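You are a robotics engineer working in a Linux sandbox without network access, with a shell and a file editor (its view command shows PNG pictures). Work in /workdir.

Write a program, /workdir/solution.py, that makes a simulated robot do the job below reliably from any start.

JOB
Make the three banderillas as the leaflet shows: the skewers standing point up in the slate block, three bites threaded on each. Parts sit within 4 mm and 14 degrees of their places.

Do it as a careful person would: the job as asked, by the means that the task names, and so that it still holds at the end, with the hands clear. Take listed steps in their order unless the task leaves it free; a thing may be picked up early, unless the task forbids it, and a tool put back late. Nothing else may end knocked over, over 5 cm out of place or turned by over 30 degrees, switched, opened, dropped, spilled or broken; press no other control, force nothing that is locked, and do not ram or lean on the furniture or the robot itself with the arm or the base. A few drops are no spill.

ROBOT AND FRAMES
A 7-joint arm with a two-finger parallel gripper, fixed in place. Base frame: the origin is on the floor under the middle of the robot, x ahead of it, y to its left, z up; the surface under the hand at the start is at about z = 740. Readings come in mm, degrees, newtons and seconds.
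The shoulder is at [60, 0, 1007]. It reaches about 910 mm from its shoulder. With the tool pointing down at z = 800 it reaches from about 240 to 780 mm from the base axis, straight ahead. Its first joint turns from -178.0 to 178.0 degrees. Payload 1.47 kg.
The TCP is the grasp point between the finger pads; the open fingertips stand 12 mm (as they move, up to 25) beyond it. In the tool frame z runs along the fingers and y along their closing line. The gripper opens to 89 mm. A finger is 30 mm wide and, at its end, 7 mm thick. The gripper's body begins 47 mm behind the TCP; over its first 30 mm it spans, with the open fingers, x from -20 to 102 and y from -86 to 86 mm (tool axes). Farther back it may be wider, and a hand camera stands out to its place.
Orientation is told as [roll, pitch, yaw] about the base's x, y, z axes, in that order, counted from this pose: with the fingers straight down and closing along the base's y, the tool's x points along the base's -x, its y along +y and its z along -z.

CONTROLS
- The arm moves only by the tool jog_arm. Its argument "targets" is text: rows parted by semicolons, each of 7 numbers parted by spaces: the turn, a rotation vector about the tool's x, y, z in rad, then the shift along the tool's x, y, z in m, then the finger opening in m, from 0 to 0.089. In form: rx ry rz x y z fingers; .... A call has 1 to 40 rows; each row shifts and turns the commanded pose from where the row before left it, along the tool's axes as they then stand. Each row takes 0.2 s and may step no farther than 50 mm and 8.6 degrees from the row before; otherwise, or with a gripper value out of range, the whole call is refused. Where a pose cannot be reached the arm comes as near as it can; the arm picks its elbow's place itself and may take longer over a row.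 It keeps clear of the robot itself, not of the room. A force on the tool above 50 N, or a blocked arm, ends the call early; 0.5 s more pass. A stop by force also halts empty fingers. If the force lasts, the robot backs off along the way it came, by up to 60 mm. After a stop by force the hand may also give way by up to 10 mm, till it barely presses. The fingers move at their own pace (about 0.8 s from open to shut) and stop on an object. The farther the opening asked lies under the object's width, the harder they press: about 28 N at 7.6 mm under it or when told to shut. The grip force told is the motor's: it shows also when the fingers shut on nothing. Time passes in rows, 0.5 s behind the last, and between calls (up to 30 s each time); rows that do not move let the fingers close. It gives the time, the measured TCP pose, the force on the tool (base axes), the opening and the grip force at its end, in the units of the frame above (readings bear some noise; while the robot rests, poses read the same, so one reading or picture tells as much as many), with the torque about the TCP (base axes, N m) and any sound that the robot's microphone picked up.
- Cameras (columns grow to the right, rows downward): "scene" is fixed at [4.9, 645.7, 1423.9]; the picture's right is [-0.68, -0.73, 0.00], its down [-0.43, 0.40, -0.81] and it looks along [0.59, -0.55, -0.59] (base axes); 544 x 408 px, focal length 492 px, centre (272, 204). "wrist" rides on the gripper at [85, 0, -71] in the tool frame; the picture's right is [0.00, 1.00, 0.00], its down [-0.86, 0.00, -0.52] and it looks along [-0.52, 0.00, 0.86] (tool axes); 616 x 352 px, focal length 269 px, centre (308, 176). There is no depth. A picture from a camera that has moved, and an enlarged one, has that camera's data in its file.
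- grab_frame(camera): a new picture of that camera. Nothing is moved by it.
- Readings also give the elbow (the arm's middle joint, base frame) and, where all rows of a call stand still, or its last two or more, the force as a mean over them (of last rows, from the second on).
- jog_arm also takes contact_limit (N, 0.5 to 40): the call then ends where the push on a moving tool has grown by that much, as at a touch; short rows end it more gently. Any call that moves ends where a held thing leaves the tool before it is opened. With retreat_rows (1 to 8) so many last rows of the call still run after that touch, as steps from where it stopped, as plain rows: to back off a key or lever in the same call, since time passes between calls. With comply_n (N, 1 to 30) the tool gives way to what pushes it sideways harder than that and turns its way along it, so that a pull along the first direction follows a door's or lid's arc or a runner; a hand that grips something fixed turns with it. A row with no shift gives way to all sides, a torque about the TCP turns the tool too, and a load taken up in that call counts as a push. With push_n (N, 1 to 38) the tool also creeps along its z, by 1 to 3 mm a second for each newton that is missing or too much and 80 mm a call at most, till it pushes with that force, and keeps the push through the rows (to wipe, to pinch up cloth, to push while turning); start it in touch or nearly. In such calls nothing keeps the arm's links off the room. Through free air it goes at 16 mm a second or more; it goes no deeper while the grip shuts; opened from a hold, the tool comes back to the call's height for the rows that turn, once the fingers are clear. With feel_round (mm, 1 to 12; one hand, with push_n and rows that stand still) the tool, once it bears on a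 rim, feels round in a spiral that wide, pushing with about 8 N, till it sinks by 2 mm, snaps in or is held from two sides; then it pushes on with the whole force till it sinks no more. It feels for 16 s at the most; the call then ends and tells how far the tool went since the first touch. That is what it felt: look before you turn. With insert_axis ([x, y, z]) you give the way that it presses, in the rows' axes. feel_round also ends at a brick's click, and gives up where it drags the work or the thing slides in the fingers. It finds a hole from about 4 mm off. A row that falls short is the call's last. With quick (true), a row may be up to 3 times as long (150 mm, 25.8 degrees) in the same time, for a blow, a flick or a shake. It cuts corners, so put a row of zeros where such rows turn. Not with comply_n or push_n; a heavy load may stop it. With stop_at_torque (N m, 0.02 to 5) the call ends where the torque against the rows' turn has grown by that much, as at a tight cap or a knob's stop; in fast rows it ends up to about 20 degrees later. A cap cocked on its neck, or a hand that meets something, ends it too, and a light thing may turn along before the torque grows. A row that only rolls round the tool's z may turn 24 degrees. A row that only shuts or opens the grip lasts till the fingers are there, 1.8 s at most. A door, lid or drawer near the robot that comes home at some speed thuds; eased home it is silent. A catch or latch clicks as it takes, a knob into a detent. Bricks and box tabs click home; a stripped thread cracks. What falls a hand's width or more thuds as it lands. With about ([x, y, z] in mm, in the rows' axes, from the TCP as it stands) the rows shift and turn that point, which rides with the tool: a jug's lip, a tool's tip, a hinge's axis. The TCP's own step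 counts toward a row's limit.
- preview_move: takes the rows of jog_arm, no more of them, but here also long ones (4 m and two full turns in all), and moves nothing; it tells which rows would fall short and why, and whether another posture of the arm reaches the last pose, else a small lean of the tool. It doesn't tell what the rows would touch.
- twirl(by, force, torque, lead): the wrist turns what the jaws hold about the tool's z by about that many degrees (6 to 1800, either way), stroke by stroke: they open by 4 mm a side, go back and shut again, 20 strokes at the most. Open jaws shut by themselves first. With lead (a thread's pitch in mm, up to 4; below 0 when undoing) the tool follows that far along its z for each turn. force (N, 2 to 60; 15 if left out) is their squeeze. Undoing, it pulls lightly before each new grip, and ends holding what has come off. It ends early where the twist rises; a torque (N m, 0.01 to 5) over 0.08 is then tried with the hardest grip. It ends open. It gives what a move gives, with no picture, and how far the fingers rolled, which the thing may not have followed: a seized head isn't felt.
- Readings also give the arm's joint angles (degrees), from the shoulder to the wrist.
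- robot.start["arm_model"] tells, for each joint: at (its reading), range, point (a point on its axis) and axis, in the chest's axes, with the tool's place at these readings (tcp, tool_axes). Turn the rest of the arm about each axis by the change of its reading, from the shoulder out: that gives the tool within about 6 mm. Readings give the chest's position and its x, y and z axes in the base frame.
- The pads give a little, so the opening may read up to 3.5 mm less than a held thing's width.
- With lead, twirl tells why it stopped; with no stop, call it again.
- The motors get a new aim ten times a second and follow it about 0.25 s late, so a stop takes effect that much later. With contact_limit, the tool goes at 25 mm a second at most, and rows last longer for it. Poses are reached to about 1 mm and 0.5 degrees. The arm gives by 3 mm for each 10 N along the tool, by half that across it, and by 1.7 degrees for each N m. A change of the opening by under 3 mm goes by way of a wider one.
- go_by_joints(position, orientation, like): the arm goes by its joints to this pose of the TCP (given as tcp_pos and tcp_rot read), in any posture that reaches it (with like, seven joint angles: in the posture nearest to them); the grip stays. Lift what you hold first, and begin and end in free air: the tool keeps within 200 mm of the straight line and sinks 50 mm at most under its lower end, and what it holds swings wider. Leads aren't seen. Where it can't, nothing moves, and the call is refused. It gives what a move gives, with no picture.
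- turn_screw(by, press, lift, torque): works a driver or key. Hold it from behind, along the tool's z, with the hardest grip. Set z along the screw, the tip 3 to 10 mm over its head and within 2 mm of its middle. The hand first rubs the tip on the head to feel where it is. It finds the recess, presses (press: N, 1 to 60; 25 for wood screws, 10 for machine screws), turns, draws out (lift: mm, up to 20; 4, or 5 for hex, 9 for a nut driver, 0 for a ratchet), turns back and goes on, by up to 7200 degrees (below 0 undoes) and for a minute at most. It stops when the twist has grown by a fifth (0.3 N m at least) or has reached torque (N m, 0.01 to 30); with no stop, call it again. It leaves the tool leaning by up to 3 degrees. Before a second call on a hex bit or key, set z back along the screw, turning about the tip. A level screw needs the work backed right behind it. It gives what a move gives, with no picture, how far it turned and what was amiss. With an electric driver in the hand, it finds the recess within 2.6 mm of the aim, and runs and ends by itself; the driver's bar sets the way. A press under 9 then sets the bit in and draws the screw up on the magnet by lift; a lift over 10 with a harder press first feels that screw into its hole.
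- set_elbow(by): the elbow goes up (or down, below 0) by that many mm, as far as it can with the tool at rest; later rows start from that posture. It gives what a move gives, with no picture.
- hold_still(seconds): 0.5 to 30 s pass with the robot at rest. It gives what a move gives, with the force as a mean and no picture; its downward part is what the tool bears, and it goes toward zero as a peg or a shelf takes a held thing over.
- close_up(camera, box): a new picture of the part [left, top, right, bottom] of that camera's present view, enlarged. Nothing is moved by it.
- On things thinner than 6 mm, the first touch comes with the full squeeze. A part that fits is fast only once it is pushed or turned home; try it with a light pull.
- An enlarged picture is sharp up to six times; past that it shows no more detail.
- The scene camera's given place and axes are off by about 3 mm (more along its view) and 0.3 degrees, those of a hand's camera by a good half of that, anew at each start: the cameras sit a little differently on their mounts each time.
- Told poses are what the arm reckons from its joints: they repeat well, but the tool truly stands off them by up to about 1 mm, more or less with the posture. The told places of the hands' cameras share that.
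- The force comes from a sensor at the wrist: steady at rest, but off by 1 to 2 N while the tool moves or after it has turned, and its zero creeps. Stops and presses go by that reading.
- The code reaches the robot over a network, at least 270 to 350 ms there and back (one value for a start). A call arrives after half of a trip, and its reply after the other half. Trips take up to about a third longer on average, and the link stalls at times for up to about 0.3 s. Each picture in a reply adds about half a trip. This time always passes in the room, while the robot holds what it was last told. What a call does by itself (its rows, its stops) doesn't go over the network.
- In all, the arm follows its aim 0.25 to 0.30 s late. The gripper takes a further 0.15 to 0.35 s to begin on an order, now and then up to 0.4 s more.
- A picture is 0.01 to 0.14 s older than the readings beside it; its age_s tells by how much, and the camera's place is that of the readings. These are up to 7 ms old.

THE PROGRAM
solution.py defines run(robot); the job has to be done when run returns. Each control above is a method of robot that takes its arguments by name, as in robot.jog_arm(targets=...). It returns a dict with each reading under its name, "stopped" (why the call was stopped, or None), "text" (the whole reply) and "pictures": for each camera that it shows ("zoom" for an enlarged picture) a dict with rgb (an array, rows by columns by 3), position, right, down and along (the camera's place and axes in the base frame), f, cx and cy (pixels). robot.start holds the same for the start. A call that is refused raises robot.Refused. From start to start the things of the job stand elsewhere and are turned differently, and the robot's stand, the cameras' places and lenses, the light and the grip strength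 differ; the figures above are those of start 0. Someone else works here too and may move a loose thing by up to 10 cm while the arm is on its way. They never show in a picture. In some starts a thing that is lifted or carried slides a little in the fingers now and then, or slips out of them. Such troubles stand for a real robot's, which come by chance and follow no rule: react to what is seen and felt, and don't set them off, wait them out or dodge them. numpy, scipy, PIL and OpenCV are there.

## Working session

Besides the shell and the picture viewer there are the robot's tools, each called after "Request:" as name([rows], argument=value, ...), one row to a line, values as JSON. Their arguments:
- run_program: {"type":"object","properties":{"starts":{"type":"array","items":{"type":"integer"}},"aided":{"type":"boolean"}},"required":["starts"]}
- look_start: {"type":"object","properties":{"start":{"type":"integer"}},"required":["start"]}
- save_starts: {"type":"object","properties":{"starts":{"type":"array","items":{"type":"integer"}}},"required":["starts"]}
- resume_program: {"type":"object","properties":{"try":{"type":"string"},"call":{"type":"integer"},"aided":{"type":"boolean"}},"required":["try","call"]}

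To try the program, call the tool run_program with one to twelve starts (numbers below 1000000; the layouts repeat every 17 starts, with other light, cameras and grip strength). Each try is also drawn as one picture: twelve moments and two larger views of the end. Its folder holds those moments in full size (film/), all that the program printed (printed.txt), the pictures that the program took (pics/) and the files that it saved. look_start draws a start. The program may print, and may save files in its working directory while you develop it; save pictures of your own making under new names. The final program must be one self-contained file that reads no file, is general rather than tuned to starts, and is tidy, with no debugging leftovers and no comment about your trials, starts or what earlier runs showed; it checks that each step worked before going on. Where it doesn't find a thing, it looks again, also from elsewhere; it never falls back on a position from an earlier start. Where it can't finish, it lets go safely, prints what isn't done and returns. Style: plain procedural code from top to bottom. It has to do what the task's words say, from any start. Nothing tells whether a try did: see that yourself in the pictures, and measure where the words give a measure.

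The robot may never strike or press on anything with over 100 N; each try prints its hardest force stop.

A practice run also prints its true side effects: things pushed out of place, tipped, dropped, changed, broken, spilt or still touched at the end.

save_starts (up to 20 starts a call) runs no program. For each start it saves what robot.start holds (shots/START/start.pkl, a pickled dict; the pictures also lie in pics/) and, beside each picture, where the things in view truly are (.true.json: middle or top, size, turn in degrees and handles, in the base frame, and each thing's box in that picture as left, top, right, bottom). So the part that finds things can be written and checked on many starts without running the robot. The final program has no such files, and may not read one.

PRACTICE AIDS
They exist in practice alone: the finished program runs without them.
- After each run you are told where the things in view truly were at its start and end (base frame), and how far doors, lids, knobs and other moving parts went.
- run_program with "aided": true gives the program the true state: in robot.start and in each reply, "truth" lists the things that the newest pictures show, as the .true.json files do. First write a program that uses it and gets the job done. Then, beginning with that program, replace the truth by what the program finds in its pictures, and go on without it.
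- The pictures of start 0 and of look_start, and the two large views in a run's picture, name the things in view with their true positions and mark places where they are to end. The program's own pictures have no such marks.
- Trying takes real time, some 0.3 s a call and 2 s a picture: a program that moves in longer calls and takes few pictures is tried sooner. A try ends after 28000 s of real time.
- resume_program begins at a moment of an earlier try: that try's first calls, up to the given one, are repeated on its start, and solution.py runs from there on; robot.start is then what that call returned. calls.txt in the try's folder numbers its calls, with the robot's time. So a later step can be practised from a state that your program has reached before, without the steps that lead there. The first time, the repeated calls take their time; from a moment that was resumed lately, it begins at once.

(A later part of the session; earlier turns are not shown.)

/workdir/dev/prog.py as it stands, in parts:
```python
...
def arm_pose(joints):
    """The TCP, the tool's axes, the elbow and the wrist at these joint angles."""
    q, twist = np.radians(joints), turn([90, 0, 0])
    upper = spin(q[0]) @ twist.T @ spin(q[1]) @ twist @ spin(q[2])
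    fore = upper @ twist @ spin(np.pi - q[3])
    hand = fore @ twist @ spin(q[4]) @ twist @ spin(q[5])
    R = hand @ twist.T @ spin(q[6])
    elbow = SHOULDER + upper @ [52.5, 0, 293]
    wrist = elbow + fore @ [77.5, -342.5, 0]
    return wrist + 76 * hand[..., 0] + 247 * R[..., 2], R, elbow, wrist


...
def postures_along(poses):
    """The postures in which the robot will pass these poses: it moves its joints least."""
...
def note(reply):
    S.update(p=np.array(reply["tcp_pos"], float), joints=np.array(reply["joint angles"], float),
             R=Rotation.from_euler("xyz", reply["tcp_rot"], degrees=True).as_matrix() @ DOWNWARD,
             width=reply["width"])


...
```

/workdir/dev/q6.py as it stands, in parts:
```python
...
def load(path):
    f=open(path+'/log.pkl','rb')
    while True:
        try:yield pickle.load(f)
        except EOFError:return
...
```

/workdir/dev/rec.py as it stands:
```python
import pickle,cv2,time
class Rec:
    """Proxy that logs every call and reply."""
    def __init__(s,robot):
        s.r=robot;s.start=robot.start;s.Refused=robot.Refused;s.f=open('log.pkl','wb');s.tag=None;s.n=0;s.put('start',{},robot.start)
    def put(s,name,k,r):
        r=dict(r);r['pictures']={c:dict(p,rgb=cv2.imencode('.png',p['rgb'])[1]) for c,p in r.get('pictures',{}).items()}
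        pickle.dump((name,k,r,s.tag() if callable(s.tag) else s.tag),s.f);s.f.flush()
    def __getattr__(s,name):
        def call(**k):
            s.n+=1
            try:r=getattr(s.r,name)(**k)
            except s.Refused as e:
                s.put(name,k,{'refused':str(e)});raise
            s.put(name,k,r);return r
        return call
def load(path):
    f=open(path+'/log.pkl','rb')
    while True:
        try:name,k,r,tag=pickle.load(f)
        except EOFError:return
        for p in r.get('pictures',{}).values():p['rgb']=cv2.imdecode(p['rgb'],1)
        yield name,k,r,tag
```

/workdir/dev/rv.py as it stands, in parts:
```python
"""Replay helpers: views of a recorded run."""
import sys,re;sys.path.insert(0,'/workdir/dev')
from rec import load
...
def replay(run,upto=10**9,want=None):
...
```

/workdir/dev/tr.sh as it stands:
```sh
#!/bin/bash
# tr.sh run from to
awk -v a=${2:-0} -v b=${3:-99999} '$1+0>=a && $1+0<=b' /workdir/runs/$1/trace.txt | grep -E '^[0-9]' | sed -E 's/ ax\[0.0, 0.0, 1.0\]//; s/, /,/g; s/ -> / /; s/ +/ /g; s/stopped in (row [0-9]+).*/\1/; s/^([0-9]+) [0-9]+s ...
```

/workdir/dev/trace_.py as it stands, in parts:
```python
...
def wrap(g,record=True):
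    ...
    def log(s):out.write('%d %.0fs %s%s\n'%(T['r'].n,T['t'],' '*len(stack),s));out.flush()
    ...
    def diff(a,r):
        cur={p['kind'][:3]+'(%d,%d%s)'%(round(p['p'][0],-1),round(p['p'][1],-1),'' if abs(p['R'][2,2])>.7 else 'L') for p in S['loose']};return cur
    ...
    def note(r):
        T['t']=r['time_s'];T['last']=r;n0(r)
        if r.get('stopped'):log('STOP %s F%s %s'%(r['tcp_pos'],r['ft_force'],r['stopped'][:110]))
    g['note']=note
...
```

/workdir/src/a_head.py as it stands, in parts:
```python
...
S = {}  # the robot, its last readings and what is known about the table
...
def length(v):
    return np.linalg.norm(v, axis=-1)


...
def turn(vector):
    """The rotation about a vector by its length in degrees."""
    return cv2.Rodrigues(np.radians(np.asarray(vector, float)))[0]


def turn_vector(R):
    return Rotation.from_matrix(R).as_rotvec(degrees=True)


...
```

View /workdir/pics/a.png

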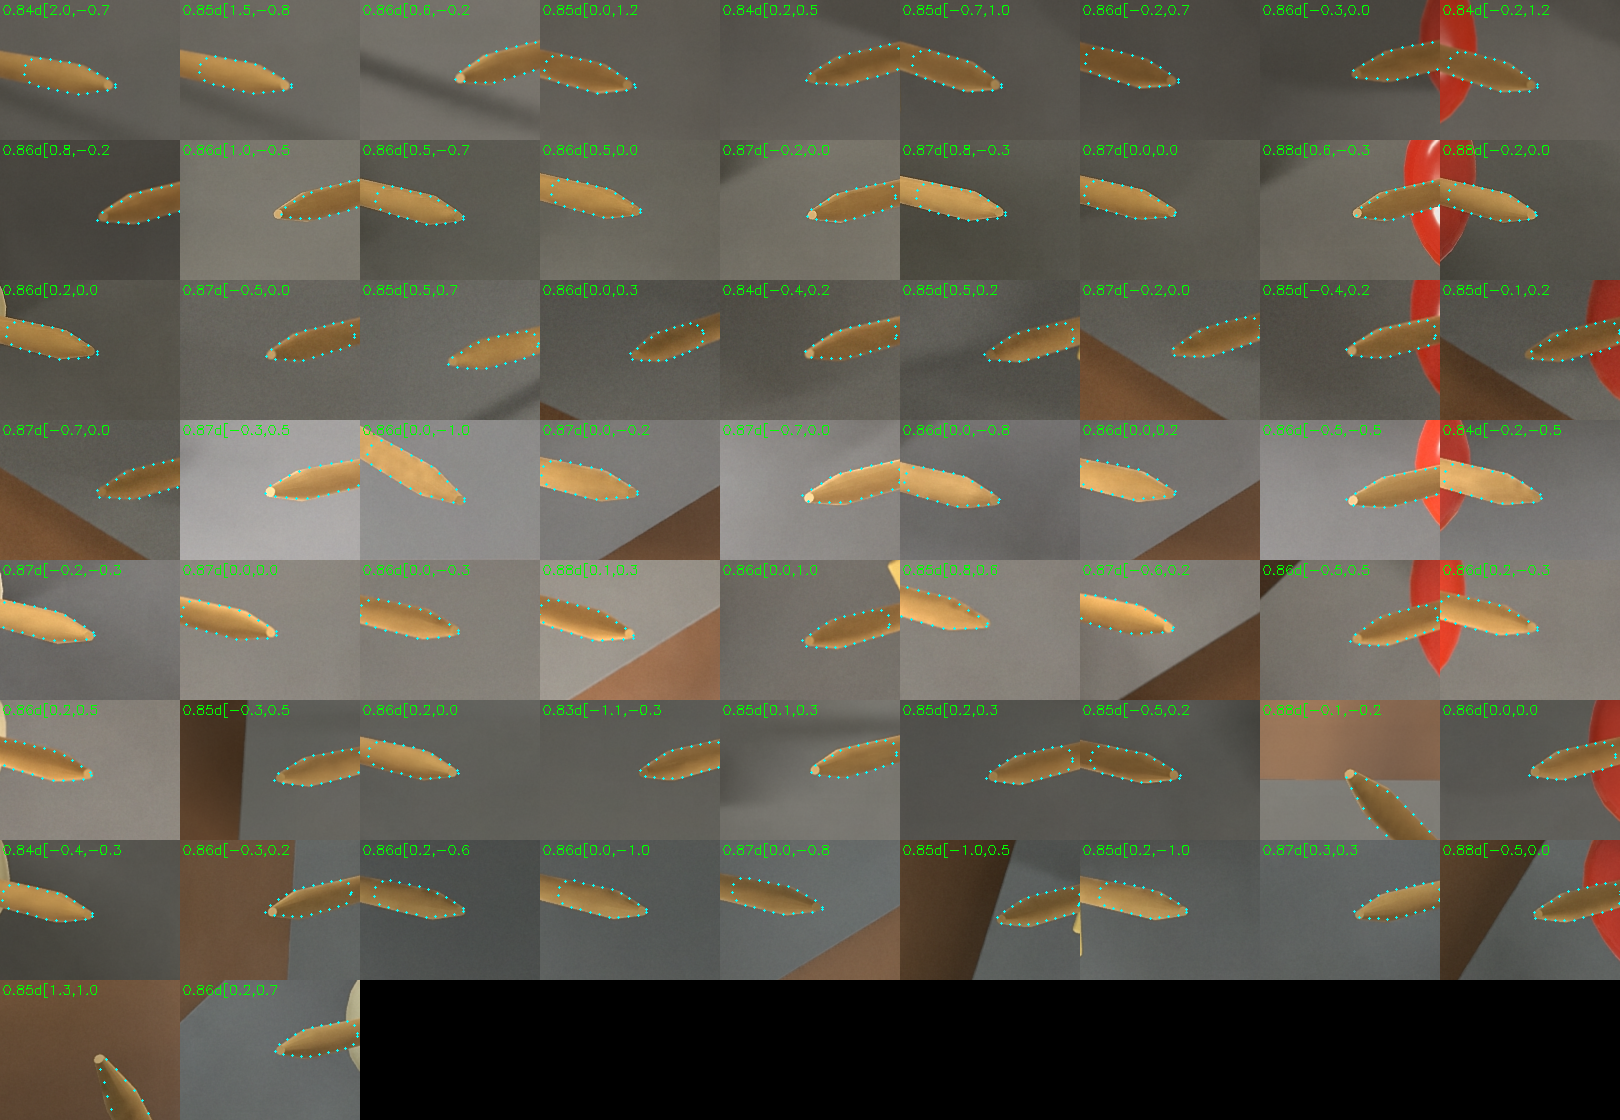

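```bash
cd /workdir; dev/tr.sh 026_start10 296 316; grep -n "STOP" runs/026_start10/trace.txt; python - <<'E'
import sys;sys.path.insert(0,'/workdir/dev')
from rv import *
V=replay('026_start10',311,lambda i,t:False)
for i in range(305,311):
    v=V[i];print(i,v['n'],v['tag'],v['r']['time_s'],v['p'],v['r']['tcp_rot'],v['r']['joint angles'],v['r']['elbow'],v['r'].get('stopped'))
print(V[307]['r']['text'][:900]);print(V[308]['r']['text'][:500])
print(V[307]['k']['targets'].replace(';','\n')[:700]);print(V[308]['k'])
E
```

```text
296 pick True w20.9
299 measure_held True green olive[-6.3,0.2,16.7] ax[0.64,0.0,-0.77] yaw37 w20.9 {h=0.93 c=0.94}
299 update_slate True slate[638.0,74.0,756.1] yaw131 ma0.95
302 find_point skewer[584.7,133.3,770.1] yaw131 ma0.84 d[-0.2,-0.5,0.0]
306 measure_held True green olive[-11.1,-4.4,17.3] ax[0.67,0.05,-0.74] yaw38 w20.9 {h=0.85 c=0.92}
306 update_slate True slate[637.4,73.5,755.8] yaw132 ma0.73
307 STOP [568.5,174.6,931.8] F[-19.1,26.0,-14.9] row 2
307 follow_route False q[7,1,6,142,-32,-5,28] plan[27,2,-7,136,73,3,-80]
308 STOP [611.6,-33.5,974.2] F[-0.4,-31.0,0.0] row 3
310 take_posture True [-3,-30,0,139,0,46,0]
310 unwind None 
311 take_posture True [10,-31,2,145,21,26,-31]
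314 measure_held True green olive[-6.2,0.0,16.8] ax[0.64,-0.0,-0.77] yaw37 w20.9 {h=0.92 c=0.93}
314 update_slate True slate[637.5,74.2,756.1] yaw131 ma0.94
187:307 523s      STOP [568.5, 174.6, 931.8] F[-19.1, 26.0, -14.9] stopped in row 2: the force on the tool passed its limit at 51 N (the readings are from after the stop); the c
189:308 525s      STOP [611.6, -33.5, 974.2] F[-0.4, -31.0, 0.0] stopped in row 3: the arm was blocked; the commanded pose is now the measured oneTraceback (most recent call last):
  File "<stdin>", line 5, in <module>
KeyError: 'time_s'
```

View /workdir/runs/026_start10/film.png

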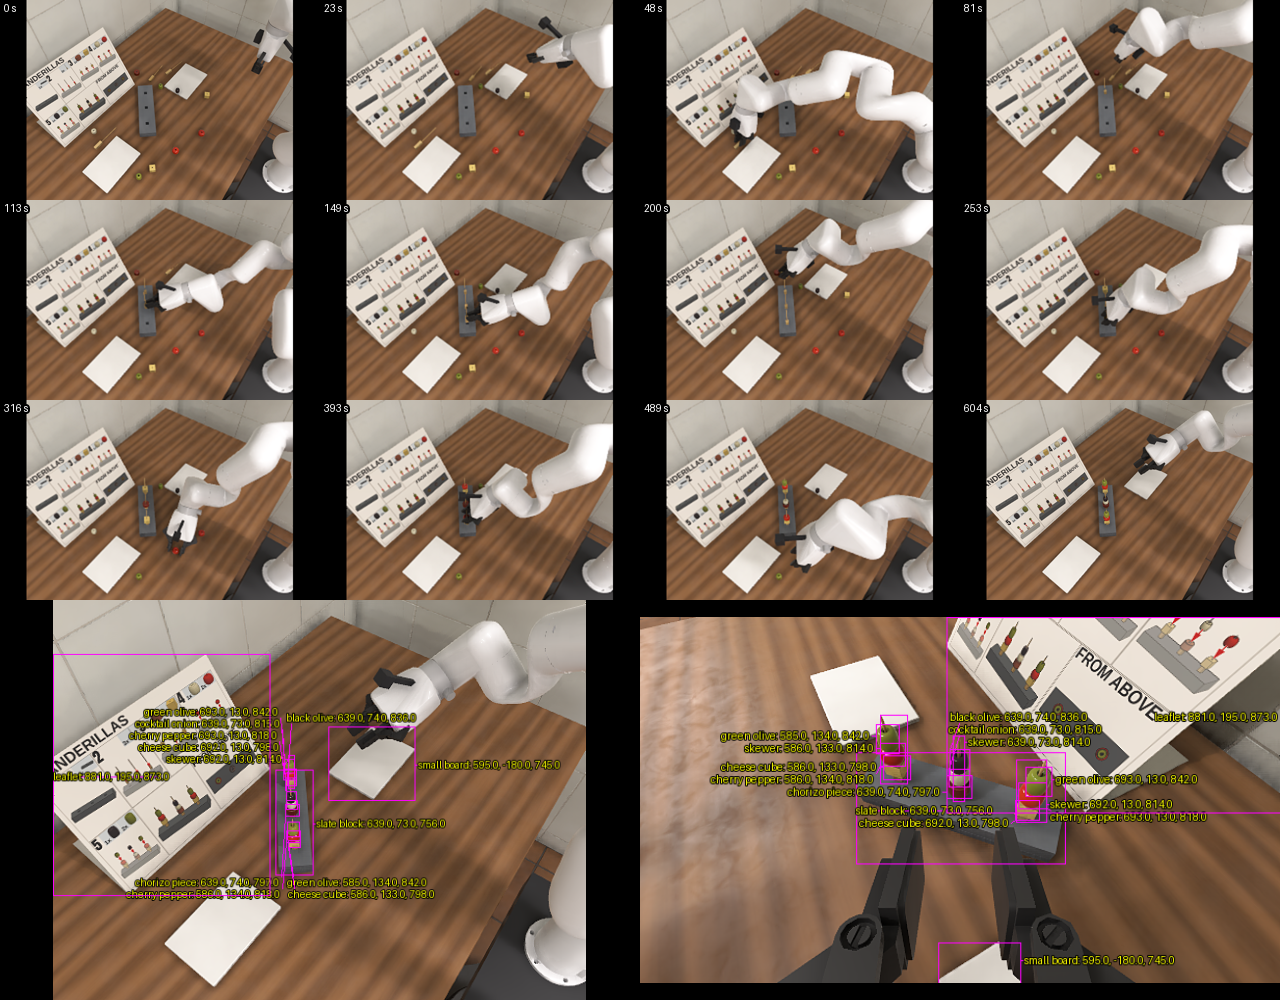

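```bash
cd /workdir; cat > dev/mv.py <<'E'
import sys;sys.path.insert(0,'/workdir/dev')
from rv import *
a,b=map(int,sys.argv[2:4])
V=replay(sys.argv[1],b,lambda i,t:False)
for i in range(a,b+1):
    v=V[i]
    if 'tcp_pos' in v['r']:print(i,v['n'][:3],v['tag'][-22:],'rows',v['k'].get('targets','').count(';')+1,v['r']['time_s'],v['p'],np.round(v['r']['tcp_rot']),np.round(v['r']['joint angles']),v['r']['ft_force'],v['w'])
E
python dev/mv.py 026_start10 295 312;  python - <<'E'
import sys;sys.path.insert(0,'/workdir/dev')
from rv import *
V=replay('026_start10',311,lambda i,t:False)
for i in (304,307,308):print(V[i]['r']['text'][:600].replace('\n','|'));print(V[i]['k']['targets'].replace(';','\n')[:600])
E
```

```text
295 jog /add_part/pick rows 2 504.2 [470.  318.1 769.5] [   0.   40. -153.] [ 51.  29.  -5. 144.  20. -32.  -0.] [-0.1, -0.1, 0.1] 20.9
296 jog /add_part/pick rows 4 505.9 [469.7 317.5 809.7] [   0.   40. -153.] [ 55.  21.  -9. 145.  25. -26.  -5.] [-0.3, 0.0, -0.4] 20.9
297 jog rt/travel/follow_route rows 11 509.1 [579.8 130.8 925.7] [   0.   40. -153.] [  1.   1.  18. 137.  62.   5. -68.] [-0.2, -0.1, -0.1] 20.9
300 jog /add_part/sight_skewer rows 6 513.5 [553.  184.3 925.6] [   0.   40. -153.] [  6.  -0.  22. 140.  53.  -0. -53.] [-0.2, -0.5, -0.2] 20.9
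303 jog /add_part/sight_skewer rows 6 516.8 [580.4 130.3 926.1] [   0.   40. -153.] [  2.   1.  18. 137.  61.   5. -67.] [-0.4, 0.1, -0.4] 20.9
304 jog at/travel/follow_route rows 4 519.2 [579.7 133.5 924.1] [  -0.   40. -168.] [ 10.   2.  -1. 141. -36.  -4.  34.] [-1.4, -0.6, -1.2] 20.9
307 jog at/travel/follow_route rows 5 522.6 [568.5 174.6 931.8] [   0.   42. -162.] [  7.   1.   6. 142. -32.  -5.  28.] [-19.1, 26.0, -14.9] 20.9
308 jog nto_seat/travel/unwind rows 3 525.2 [611.6 -33.5 974.2] [  1.  44. 177.] [ -2.  -2.  -3. 140. -13.  -2.  11.] [-0.4, -31.0, 0.0] 19.6
309 jog nto_seat/travel/unwind rows 5 527.1 [ 474.5   -0.  1057.2] [   1.   44. -179.] [  4. -41.  -4. 157.  -6.  21.   4.] [-0.3, 0.0, -0.4] 20.9
310 go_ el/unwind/take_posture rows 1 528.6 [ 480.3  -23.1 1059.9] [ -0.  25. 177.] [ -3. -30.  -0. 139.   0.  46.  -0.] [0.0, -0.2, 0.3] 20.9
311 go_ at/travel/take_posture rows 1 530.4 [ 502.3  108.6 1079.7] [   4.   42. -150.] [ 10. -31.   2. 145.  21.  26. -31.] [-0.2, -0.2, -0.4] 20.9
312 jog at/travel/follow_route rows 7 532.7 [581.5 128.  929.2] [   4.   42. -150.] [ 38.   2. -18. 136.  72.   3. -79.] [-0.2, -0.2, -0.1] 20.9
time_s: 519.2|tcp_pos: [579.7, 133.5, 924.1]|tcp_rot: [-0.2, 40.0, -168.3]|ft_force: [-1.4, -0.6, -1.2]|torque: [0.1, -0.29, 0.0]|width: 20.9|finger_force: 21.7|joint angles: [9.5, 1.6, -0.8, 141.3, -35.9, -3.5, 33.6]|elbow: [120.1, 9.1, 1297.8]|joints allow a turn about the tool's z of: [150.0, -210.0]|chest position: [0.1, 0.1, 1006.9]|chest axes: [[1.0, 0.0, -0.0001], [0.0, 1.0, 0.0], [0.0001, 0.0, 1.0]]
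-0.096637 -0.027357 0.069864 0.011677 0.018877 -0.003629 0.013400
-0.060409 0.011732 0.067230 0.003633 -0.003088 -0.000240 0.013400
-0.009275 0.011577 0.067145 -0.017929 -0.016721 0.000854 0.013400
0.000000 0.000000 0.000000 0.000000 0.000000 0.000000 0.013400
time_s: 522.6|tcp_pos: [568.5, 174.6, 931.8]|tcp_rot: [0.4, 41.5, -162.4]|ft_force: [-19.1, 26.0, -14.9]|torque: [-1.58, -2.07, -1.93]|width: 20.9|finger_force: 22.0|joint angles: [7.3, 0.6, 5.7, 142.3, -31.8, -5.1, 28.4]|elbow: [113.8, 13.0, 1299.1]|joints allow a turn about the tool's z of: [160.0, -200.0]|chest position: [-0.5, 3.5, 1007.1]|chest axes: [[1.0, 0.0005, 0.0005], [-0.0005, 1.0, -0.0038], [-0.0005, 0.0038, 1.0]]|stops so far: 1, the hardest at 51 N|stopped in row 2: the force on the tool passed its limit at 51 N (the readings are from after the stop); the commanded pose is now t
0.002132 0.008213 -0.061042 0.022040 0.013105 -0.000618 0.013400
0.025085 -0.000118 -0.059883 0.004882 0.009493 -0.001356 0.013400
0.048271 0.008682 -0.059858 -0.007792 -0.002306 -0.000287 0.013400
0.060402 0.030915 -0.060180 -0.012375 -0.017962 0.001167 0.013400
0.000000 0.000000 0.000000 0.000000 0.000000 0.000000 0.013400
time_s: 525.2|tcp_pos: [611.6, -33.5, 974.2]|tcp_rot: [1.3, 43.8, 177.3]|ft_force: [-0.4, -31.0, 0.0]|torque: [2.22, -0.12, 1.98]|width: 19.6|finger_force: 21.8|joint angles: [-2.5, -2.5, -2.9, 140.2, -12.8, -1.6, 10.8]|elbow: [99.2, -4.1, 1302.0]|joints allow a turn about the tool's z of: [190.0, -230.0]|chest position: [0.5, -0.7, 1006.9]|chest axes: [[1.0, -0.0003, -0.0005], [0.0003, 1.0, 0.0011], [0.0005, -0.0011, 1.0]]|stops so far: 2, the hardest at 51 N|stopped in row 3: the arm was blocked; the commanded pose is now the measured one
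0.000000 0.000000 0.000000 0.009343 0.000074 -0.010560 0.013400
0.000000 0.000000 0.000000 0.009343 0.000074 -0.010560 0.013400
0.000000 0.000000 0.000000 0.000000 0.000000 0.000000 0.013400
```

```bash
cd /workdir; cat > dev/sing.py <<'E'
import sys,glob,pickle,os;sys.path.insert(0,'/workdir/dev')
from rv import *
def sv(q):
    places,axes=arm_pose((q+.1*np.eye(8,7)).T)[:2]
    e=np.hstack([np.degrees(places-places[7])/1000,turn_vector(axes@axes[7].T)])[:7]/.1
    return np.linalg.svd(e)[1][-1]
def moves(run):
    f='/tmp/mv_%s.pkl'%run
    if not os.path.exists(f):pickle.dump([(i,n,k,{a:b for a,b in r.items() if a not in('pictures','truth')},tag) for i,(n,k,r,tag) in enumerate(load('/workdir/runs/'+run)) if 'tcp_pos' in r],open(f,'wb'))
    return pickle.load(open(f,'rb'))
if __name__=='__main__':
  O=[]
  for run in sys.argv[1:]:
    run=run.split('/')[-1]
    for i,n,k,r,tag in moves(run):
        if n=='jog_arm' and 'joints' in S and i:
            p,R=S['p'],S['R'];P=[]
            for row in k['targets'].split(';'):
                x=np.array(row.split(),float);p=p+R@x[3:6]*1000;R=R@turn(np.degrees(x[:3]));P.append((p,R))
            Q=np.array([S['joints']]+list(postures_along(P)));s=[sv(q) for q in Q];j=int(np.argmin(s))
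            O.append((min(s),abs(np.diff(Q,axis=0)).max(),run[1:3]+'_'+run[9:],i,Q[j].round().astype(int).tolist(),'endsv %.3f'%s[-1],'pred %.0f'%abs(Q[-1]-r['joint angles']).max(),'miss %.1f'%length(p-r['tcp_pos']),'F%.1f'%length(np.array(r['ft_force'])),'slow %.1f'%(r['time_s']-t0-.2*len(P)),tag[-30:]))
        note(r);t0=r['time_s']
  print(len(O),np.percentile([o[0] for o in O],[1,5,10,25,50]),np.percentile([o[1] for o in O],[50,90,99]))
  for o in sorted(O)[:28]:print('%.3f step %.0f'%o[:2],*o[2:])
  for o in sorted(O,key=lambda o:-o[1])[:14]:print('%.3f step %.0f'%o[:2],*o[2:])
E
python dev/sing.py runs/025_start{6,7,9,25,30} runs/026*
```

```text
2165 [0.0280238  0.05062438 0.07008891 0.09779771 0.12855173] [ 1.29848986  8.18099626 18.13309696]
0.007 step 37 26_10 94 [-23, -5, 31, 142, -65, -10, 41] endsv 0.168 pred 0 miss 0.4 F1.2 slow 1.1 /add_part/travel/follow_route
0.009 step 37 26_11 223 [124, 3, -96, 143, -39, 7, 58] endsv 0.055 pred 74 miss 1.1 F0.6 slow 1.2 /add_part/travel/follow_route
0.013 step 20 26_16 134 [7, 3, 3, 150, -5, -7, 12] endsv 0.078 pred 34 miss 1.4 F0.3 slow 1.3 /add_part/travel/follow_route
0.014 step 12 26_10 308 [7, 1, 6, 142, -32, -5, 28] endsv 0.041 pred 12 miss 213.0 F31.0 slow 2.0 /lower_onto_seat/travel/unwind
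0.017 step 30 25_6 257 [7, 4, -15, 144, 11, -7, -7] endsv 0.122 pred 7 miss 0.4 F0.2 slow 1.1 _onto_seat/travel/follow_route
0.017 step 1 26_10 318 [50, 3, -40, 143, -24, -6, 24] endsv 0.018 pred 2 miss 0.8 F0.1 slow 3.0 /add_part/lower_onto_seat
0.018 step 11 26_11 160 [-15, 4, -1, 144, 36, -6, -16] endsv 0.058 pred 15 miss 0.8 F0.6 slow 6.0 _part/pick/travel/follow_route
0.019 step 3 26_10 324 [41, 4, -32, 143, -28, -7, 27] endsv 0.020 pred 2 miss 0.2 F0.1 slow 1.9 /add_part/release_at_seat
0.019 step 9 26_16 127 [-5, 4, 0, 149, -4, -7, 1] endsv 0.109 pred 2 miss 0.4 F0.6 slow 5.1 _part/pick/travel/follow_route
0.019 step 1 26_10 319 [49, 4, -39, 143, -24, -7, 25] endsv 0.028 pred 5 miss 0.3 F0.1 slow 0.9 /add_part/lower_onto_seat
0.019 step 15 26_2 201 [-93, -4, 98, 129, 23, 33, -37] endsv 0.068 pred 53 miss 0.7 F0.2 slow 0.9 /add_part/travel/follow_route
0.019 step 19 26_10 63 [-80, 63, 69, 128, -88, -7, 8] endsv 0.082 pred 48 miss 0.7 F1.4 slow 1.0 _onto_seat/travel/follow_route
0.021 step 8 25_6 109 [-56, 0, 77, 132, 1, 22, -1] endsv 0.039 pred 1 miss 0.7 F0.7 slow 0.8 /add_part/unwind
0.021 step 5 26_10 325 [42, 2, -32, 143, -27, -5, 26] endsv 0.118 pred 1 miss 0.8 F0.4 slow 0.9 /add_part/travel/follow_route
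0.021 step 18 26_15 327 [37, 0, -27, 143, -15, -4, 14] endsv 0.164 pred 13 miss 0.6 F0.4 slow 1.3 /add_part/travel/follow_route
0.022 step 14 25_6 108 [-55, 0, 76, 132, -1, 22, 0] endsv 0.022 pred 1 miss 1.1 F0.5 slow 0.9 /add_part/travel/follow_route
0.023 step 30 26_10 307 [10, 2, -1, 141, -36, -4, 34] endsv 0.049 pred 108 miss 48.3 F35.5 slow 2.4 _onto_seat/travel/follow_route
0.024 step 37 26_10 315 [50, 1, -40, 142, -29, -3, 27] endsv 0.024 pred 4 miss 1.4 F0.9 slow 3.4 _onto_seat/travel/follow_route
0.025 step 34 26_10 304 [7, 1, 2, 141, -36, -3, 34] endsv 0.025 pred 2 miss 2.3 F1.9 slow 1.6 _onto_seat/travel/follow_route
0.026 step 19 26_15 292 [-90, -8, 86, 145, -30, 40, 95] endsv 0.099 pred 11 miss 0.8 F0.5 slow 3.9 _part/pick/travel/follow_route
0.027 step 12 26_11 167 [1, 15, -1, 136, 58, -10, -18] endsv 0.195 pred 7 miss 1.5 F0.3 slow 1.1 /add_part/travel/follow_route
0.028 step 25 26_11 313 [104, 2, -68, 140, -7, 14, 42] endsv 0.118 pred 6 miss 1.3 F0.4 slow 1.0 /add_part/travel/follow_route
0.028 step 23 26_10 72 [-65, 24, 54, 118, -77, -17, 37] endsv 0.104 pred 11 miss 0.4 F0.9 slow 1.0 /add_part/travel/follow_route
0.028 step 17 26_1 275 [38, 6, -8, 147, -14, -7, 4] endsv 0.104 pred 1 miss 1.2 F0.2 slow 3.6 _part/pick/travel/follow_route
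0.029 step 12 26_15 275 [-28, 73, 31, 35, 33, 93, -106] endsv 0.029 pred 0 miss 0.9 F0.6 slow 3.2 /add_part/sight_skewer
0.029 step 14 26_15 278 [-28, 73, 31, 35, 33, 93, -106] endsv 0.107 pred 0 miss 0.7 F0.5 slow 2.2 /add_part/sight_skewer
0.030 step 1 26_10 320 [51, 7, -41, 144, -24, -10, 26] endsv 0.067 pred 1 miss 0.6 F0.1 slow 0.9 /add_part/lower_onto_seat
0.030 step 11 26_10 290 [44, 6, -1, 146, 14, -7, -3] endsv 0.099 pred 8 miss 1.0 F0.3 slow 3.9 _part/pick/travel/follow_route
0.009 step 37 26_11 223 [124, 3, -96, 143, -39, 7, 58] endsv 0.055 pred 74 miss 1.1 F0.6 slow 1.2 /add_part/travel/follow_route
0.007 step 37 26_10 94 [-23, -5, 31, 142, -65, -10, 41] endsv 0.168 pred 0 miss 0.4 F1.2 slow 1.1 /add_part/travel/follow_route
0.024 step 37 26_10 315 [50, 1, -40, 142, -29, -3, 27] endsv 0.024 pred 4 miss 1.4 F0.9 slow 3.4 _onto_seat/travel/follow_route
0.041 step 35 25_25 372 [93, 9, -79, 126, -3, 32, 16] endsv 0.118 pred 2 miss 0.9 F0.4 slow 1.1 /add_part/travel/follow_route
0.025 step 34 26_10 304 [7, 1, 2, 141, -36, -3, 34] endsv 0.025 pred 2 miss 2.3 F1.9 slow 1.6 _onto_seat/travel/follow_route
0.032 step 31 25_9 268 [-82, -8, 84, 134, 56, 46, -106] endsv 0.122 pred 72 miss 1.9 F0.5 slow 1.3 _onto_seat/travel/follow_route
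0.017 step 30 25_6 257 [7, 4, -15, 144, 11, -7, -7] endsv 0.122 pred 7 miss 0.4 F0.2 slow 1.1 _onto_seat/travel/follow_route
0.053 step 30 26_2 203 [-56, 6, 63, 125, -11, 26, 8] endsv 0.176 pred 3 miss 0.8 F0.2 slow 0.9 /add_part/unwind
0.023 step 30 26_10 307 [10, 2, -1, 141, -36, -4, 34] endsv 0.049 pred 108 miss 48.3 F35.5 slow 2.4 _onto_seat/travel/follow_route
0.028 step 25 26_11 313 [104, 2, -68, 140, -7, 14, 42] endsv 0.118 pred 6 miss 1.3 F0.4 slow 1.0 /add_part/travel/follow_route
0.032 step 24 26_10 297 [29, 7, -1, 143, 12, -7, -9] endsv 0.063 pred 10 miss 0.7 F0.2 slow 1.0 /add_part/travel/follow_route
0.038 step 23 25_7 169 [-88, 11, 89, 134, 30, 35, -82] endsv 0.080 pred 14 miss 2.3 F0.6 slow 1.0 _onto_seat/travel/follow_route
0.028 step 23 26_10 72 [-65, 24, 54, 118, -77, -17, 37] endsv 0.104 pred 11 miss 0.4 F0.9 slow 1.0 /add_part/travel/follow_route
0.068 step 22 25_6 204 [105, 19, -92, 121, 33, 37, -23] endsv 0.175 pred 5 miss 0.5 F0.2 slow 0.9 /add_part/unwind
```

```bash
cd /workdir; python - <<'E'
import sys,glob;sys.path.insert(0,'/workdir/dev')
from rv import *
for i,(n,k,r,tag) in enumerate(load('runs/026_start10')):
    if 297<=i<=308:
        print(i,n,{a:b for a,b in r.items() if a in('time_s','chest position')},[(np.round(p['position'],1),np.round(p['along'],3)) for c,p in r.get('pictures',{}).items() if c!='scene'])
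from sing import moves,sv
O=[]
for run in glob.glob('runs/02[2356]*/log.pkl'):
    run=run.split('/')[1]
    for i,n,k,r,tag in moves(run):
        q=np.array(r['joint angles']);c=length(np.array(r['chest position'])[:2])
        O.append((c,abs(q[1]),run,i,q.round().astype(int).tolist(),r['ft_force'],r['torque']))
for o in sorted(O)[::-1][:8]:print(o)
print(sum(o[1]<3 for o in O),len(O))
for o in sorted(O,key=lambda o:o[1])[:25]:print(o[2:])
E
```

```text
297 jog_arm {'time_s': 509.1, 'chest position': [0.0, 0.1, 1006.9]} []
298 grab_frame {} [(array([ 597.9,  139.4, 1033.5]), array([ 0.136,  0.068, -0.988]))]
299 close_up {} [(array([ 597.9,  139.4, 1033.7]), array([ 0.137,  0.068, -0.988]))]
300 jog_arm {'time_s': 513.5, 'chest position': [0.0, 0.1, 1006.9]} []
301 grab_frame {} [(array([ 571. ,  193.1, 1033.5]), array([ 0.137,  0.069, -0.988]))]
302 close_up {} [(array([ 571. ,  193.2, 1033.6]), array([ 0.137,  0.069, -0.988]))]
303 jog_arm {'time_s': 516.8, 'chest position': [0.0, 0.1, 1006.9]} []
304 jog_arm {'time_s': 519.2, 'chest position': [0.1, 0.1, 1006.9]} []
305 grab_frame {} [(array([ 596.7,  140. , 1027.9]), array([ 0.144,  0.031, -0.989]))]
306 close_up {} [(array([ 596.2,  140.6, 1026.4]), array([ 0.141,  0.031, -0.99 ]))]
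307 jog_arm {'time_s': 522.6, 'chest position': [-0.5, 3.5, 1007.1]} []
308 jog_arm {'time_s': 525.2, 'chest position': [0.5, -0.7, 1006.9]} []
(np.float64(3.5355339059327378), np.float64(0.6), '026_start10', 307, [7, 1, 6, 142, -32, -5, 28], [-19.1, 26.0, -14.9], [-1.58, -2.07, -1.93])
(np.float64(1.3038404810405297), np.float64(32.5), '022_start3', 190, [-90, -32, 76, 135, -108, -18, 137], [0.6, 3.6, 0.2], [-0.22, 0.09, -0.26])
(np.float64(0.8602325267042626), np.float64(2.5), '026_start10', 308, [-2, -2, -3, 140, -13, -2, 11], [-0.4, -31.0, 0.0], [2.22, -0.12, 1.98])
(np.float64(0.5), np.float64(66.8), '023_start14', 78, [34, 67, 13, 66, 1, -4, -29], [-0.1, -0.8, -1.0], [0.16, -0.09, 0.06])
(np.float64(0.447213595499958), np.float64(49.2), '026_start1', 118, [-25, -49, 26, 157, 43, 28, -31], [0.1, 0.1, 0.3], [0.0, 0.04, 0.0])
(np.float64(0.447213595499958), np.float64(43.2), '026_start1', 294, [-51, 43, 57, 111, 5, 27, -76], [-0.2, 0.0, 2.3], [0.02, 0.02, -0.01])
(np.float64(0.36055512754639896), np.float64(101.5), '026_start1', 60, [-83, 102, 72, 125, -63, 26, -52], [0.0, -0.2, -0.1], [0.02, 0.0, 0.01])
(np.float64(0.36055512754639896), np.float64(101.3), '026_start1', 61, [-83, 101, 72, 125, -63, 25, -52], [-0.3, 0.1, 0.1], [-0.03, -0.01, -0.04])
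140 4014
('026_start1', 148, [-3, 0, 14, 138, 65, 35, -107], [0.1, 0.4, -0.2], [-0.03, 0.02, -0.01])
('026_start10', 300, [6, 0, 22, 140, 53, 0, -53], [-0.2, -0.5, -0.2], [0.04, -0.02, 0.03])
('025_start30', 149, [7, 0, -8, 132, 0, 22, 0], [0.5, -0.3, -0.1], [0.05, 0.06, 0.03])
('025_start6', 112, [19, 0, 2, 132, 0, 22, 0], [-0.2, 0.6, -0.7], [-0.09, -0.07, -0.04])
('026_start5', 157, [-35, 0, -3, 132, 0, 22, 1], [0.4, 0.3, 0.0], [-0.04, 0.05, -0.05])
('026_start5', 268, [16, 0, -17, 132, 0, 22, 0], [0.1, -0.2, -0.1], [0.03, 0.02, 0.01])
('026_start1', 238, [-59, 0, 69, 138, 66, 35, -108], [-0.3, -0.3, -0.4], [0.05, -0.04, -0.02])
('025_start6', 108, [-56, 0, 77, 132, 1, 22, -1], [-0.2, 0.3, -0.3], [-0.06, -0.05, -0.04])
('022_start0', 311, [-5, 0, -4, 132, 40, 60, -121], [-0.1, -0.4, 0.2], [0.02, -0.02, -0.02])
('023_start14', 281, [18, 0, 26, 136, -60, 52, 122], [0.2, -0.2, 0.1], [0.03, 0.04, 0.0])
('026_start2', 301, [85, 0, -26, 126, -20, 89, 154], [0.5, 0.0, -0.4], [-0.02, 0.06, -0.05])
('025_start6', 240, [-43, 0, 27, 136, 49, 58, -124], [0.2, 0.4, 0.0], [-0.06, 0.01, 0.03])
('025_start25', 138, [-18, 0, -12, 131, 44, 78, -136], [-0.3, 0.1, -0.3], [0.01, -0.04, -0.07])
('022_start3', 463, [10, 0, -16, 133, 0, 22, 0], [-0.5, -0.2, 0.6], [0.01, -0.03, 0.02])
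('023_start8', 0, [49, 0, 2, 103, 0, 77, -128], [0.0, 0.0, 0.0], [0.0, 0.0, 0.0])
('026_start5', 262, [22, 0, 1, 136, -48, 63, 129], [0.0, 0.0, -0.1], [0.0, 0.0, 0.0])
('023_start14', 260, [71, -1, -38, 140, -78, 16, 97], [-0.2, -0.2, 0.2], [0.03, -0.01, 0.01])
('022_start3', 54, [129, -1, -130, 158, -170, 54, 176], [-0.1, -0.1, 0.0], [0.0, -0.01, 0.01])
('025_start9', 89, [38, -1, -18, 133, -1, 22, 0], [0.1, -0.1, -0.7], [0.0, -0.04, -0.03])
('026_start10', 307, [7, 1, 6, 142, -32, -5, 28], [-19.1, 26.0, -14.9], [-1.58, -2.07, -1.93])
('023_start8', 124, [-28, -1, 2, 134, 40, 69, -134], [0.3, -0.3, -0.2], [0.04, 0.04, 0.03])
('025_start6', 175, [-66, -1, 51, 136, 50, 58, -124], [0.2, 0.3, 0.2], [-0.06, 0.01, 0.01])
('025_start7', 111, [32, 1, -19, 131, 0, 22, 0], [0.1, -0.2, 0.2], [0.1, 0.03, -0.13])
('025_start7', 236, [-29, 1, 30, 142, 64, 42, -122], [0.3, -0.1, 0.9], [-0.04, 0.06, 0.03])
('023_start12', 347, [28, -1, -21, 144, -114, 14, 126], [0.2, 0.1, 0.3], [-0.01, 0.06, -0.01])
```

```bash
cd /workdir; cat dev/fake.py; python - <<'E'
import sys,glob;sys.path.insert(0,'/workdir/dev')
from sing import *
Q=[]
for run in glob.glob('runs/02[2356]*/log.pkl'):Q+=[r['joint angles'] for i,n,k,r,tag in moves(run.split('/')[1])]
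Q=np.array(Q);rng=np.random.default_rng(0);Q=np.vstack([Q,Q+rng.normal(0,12,Q.shape)]);Q=Q[Q[:,3]>60]
s=np.array([sv(q) for q in Q]);a=np.radians(Q).T
f=np.sqrt((np.sin(a[1])*np.sin(a[5]))**2+(np.sin(a[5])*np.cos(a[2]))**2+(np.sin(a[1])*np.cos(a[4]))**2)
for lo in np.arange(0,.6,.05):m=(f>=lo)&(f<lo+.05);print(round(lo,2),m.sum(),np.round([s[m].min(),s[m].mean(),s[m].max()],3) if m.any() else '')
E
```

```text
import sys;sys.path.insert(0,'dev')
from plan1 import *
import trace_
G=vars(prog);st={}
def jog(poses,step=40,**k):
    S['p'],S['R']=S['aim']=poses[-1];S['width']=S['opening'] if S['opening']>=st.get('w',0) else st['w']
    q=S['joints']
    p0=arm_pose(q)[0];ps=[(a,poses[0][1]) for a in np.linspace(p0,poses[0][0],int(length(p0-poses[0][0])/40)+2)[1:]]+poses[1:]+poses[-1:]
    Q=np.array(list(postures_along(ps)));q=Q[-1]
    if length(arm_pose(q)[0]-S['p'])>3 or (abs(Q)>180).any():
        G['_log']('LIMIT');q=solve_arm(S['p'],S['R'],S['joints'])
    if q is None:G['_log']('UNREACHABLE')
    else:S['joints']=q
    return True
def tp(q):S['joints']=q;S['p'],S['R']=S['aim']=arm_pose(q)[:2];return True
pick0=prog.pick
def pick(part,plan):st['w']=grip_width(plan['held']);return pick0(part,plan)
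def upd(f):
    for p in S['loose']:
        ly=not is_upright(p);p['R']=turn([0,0,heading(p['R'][:,2*ly])])@turn([0,90*ly,0])
def survey():
    layout(st['s']);tp(survey_posture(15,400,320,-45))
    for k in set(PARTS):
        for i in range(PARTS.count(k)-len(loose_of(k))):S['loose'].append(thing(k,[330+45*PARTS.index(k)//2,-420-60*i,740+SIZE[k][0 if k=='skewer' else 2]/2],turn([0,0,-90])@turn([0,90*(k=='skewer'),0])))
    return True
G.update(jog=lambda p,step=0,**k:jog(p),pick=pick,survey=survey,take_frame=lambda:None,take_zoom=lambda *a:None,update_loose=upd,look_closely=lambda *a:True,measure_held=lambda *a:True,update_slate=lambda *a:True,seen_seated=lambda f,l,h:dict(seat_of(l,h),high=0,askew=0) if S['built'][h]>l or S['p'][2]<875 else None,fit=lambda v,p,*a:dict(p,match=1),take_posture=tp)
j=G['jog'];run=trace_.wrap(G,False);G['jog']=j
class Rb:
    n=0;start=dict(tcp_pos=[400,0,1000],tcp_rot=[0,0,0],width=88,time_s=0);start['joint angles']=[0]*7
for s in map(int,sys.argv[1:]):
    st['s']=s;t0=time.time();L=[];
    Rb.n=s;run(Rb());print(s,S['built'],round(time.time()-t0),flush=True)
0.0 19 [0.018 0.042 0.065]
0.05 60 [0.001 0.036 0.069]
0.1 60 [0.003 0.045 0.082]
0.15 71 [0.007 0.061 0.097]
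0.2 84 [0.015 0.073 0.115]
0.25 129 [0.014 0.087 0.129]
0.3 132 [0.029 0.095 0.145]
0.35 178 [0.045 0.118 0.168]
0.4 183 [0.05  0.123 0.184]
0.45 268 [0.055 0.126 0.185]
0.5 222 [0.062 0.134 0.193]
0.55 292 [0.067 0.135 0.204]
```

```bash
cd /workdir; python - <<'E'
import sys,glob;sys.path.insert(0,'/workdir/dev')
from sing import *
Q=[]
for run in glob.glob('runs/02[2356]*/log.pkl'):Q+=[r['joint angles'] for i,n,k,r,tag in moves(run.split('/')[1])]
Q=np.array(Q);rng=np.random.default_rng(0);Q=np.vstack([Q,Q+rng.normal(0,12,Q.shape),Q+rng.normal(0,20,Q.shape)]);Q=Q[Q[:,3]>60]
s=np.array([sv(q) for q in Q])
for o2,o6 in ((0,0),(3.5,7),(3.5,10),(0,7),(5,7)):
    a=np.radians(Q).T;s2=np.sin(a[1])-np.radians(o2)*np.cos(a[2]);s6=np.sin(a[5]+np.radians(o6))
    f=np.sqrt((s2*s6)**2+(s6*np.cos(a[2]))**2+(s2*np.cos(a[4]))**2)
    print(o2,o6,np.corrcoef(f[f<.4],s[f<.4])[0,1].round(2),[(s[m].min().round(3).item(),s[m].max().round(3).item()) for lo in np.arange(0,.35,.05) for m in [(f>=lo)&(f<lo+.05)]])
E
```

```text
0 0 0.66 [(0.007, 0.065), (0.001, 0.069), (0.003, 0.082), (0.004, 0.105), (0.007, 0.116), (0.014, 0.129), (0.021, 0.148)]
3.5 7 0.8 [(0.001, 0.039), (0.004, 0.065), (0.012, 0.078), (0.015, 0.089), (0.005, 0.09), (0.019, 0.111), (0.007, 0.124)]
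3.5 10 0.8 [(0.001, 0.022), (0.007, 0.078), (0.01, 0.065), (0.016, 0.089), (0.014, 0.09), (0.005, 0.103), (0.019, 0.115)]
0 7 0.82 [(0.001, 0.039), (0.004, 0.065), (0.012, 0.064), (0.013, 0.082), (0.005, 0.09), (0.019, 0.111), (0.007, 0.115)]
5 7 0.78 [(0.001, 0.039), (0.004, 0.065), (0.007, 0.078), (0.015, 0.089), (0.005, 0.1), (0.019, 0.115), (0.007, 0.124)]
```

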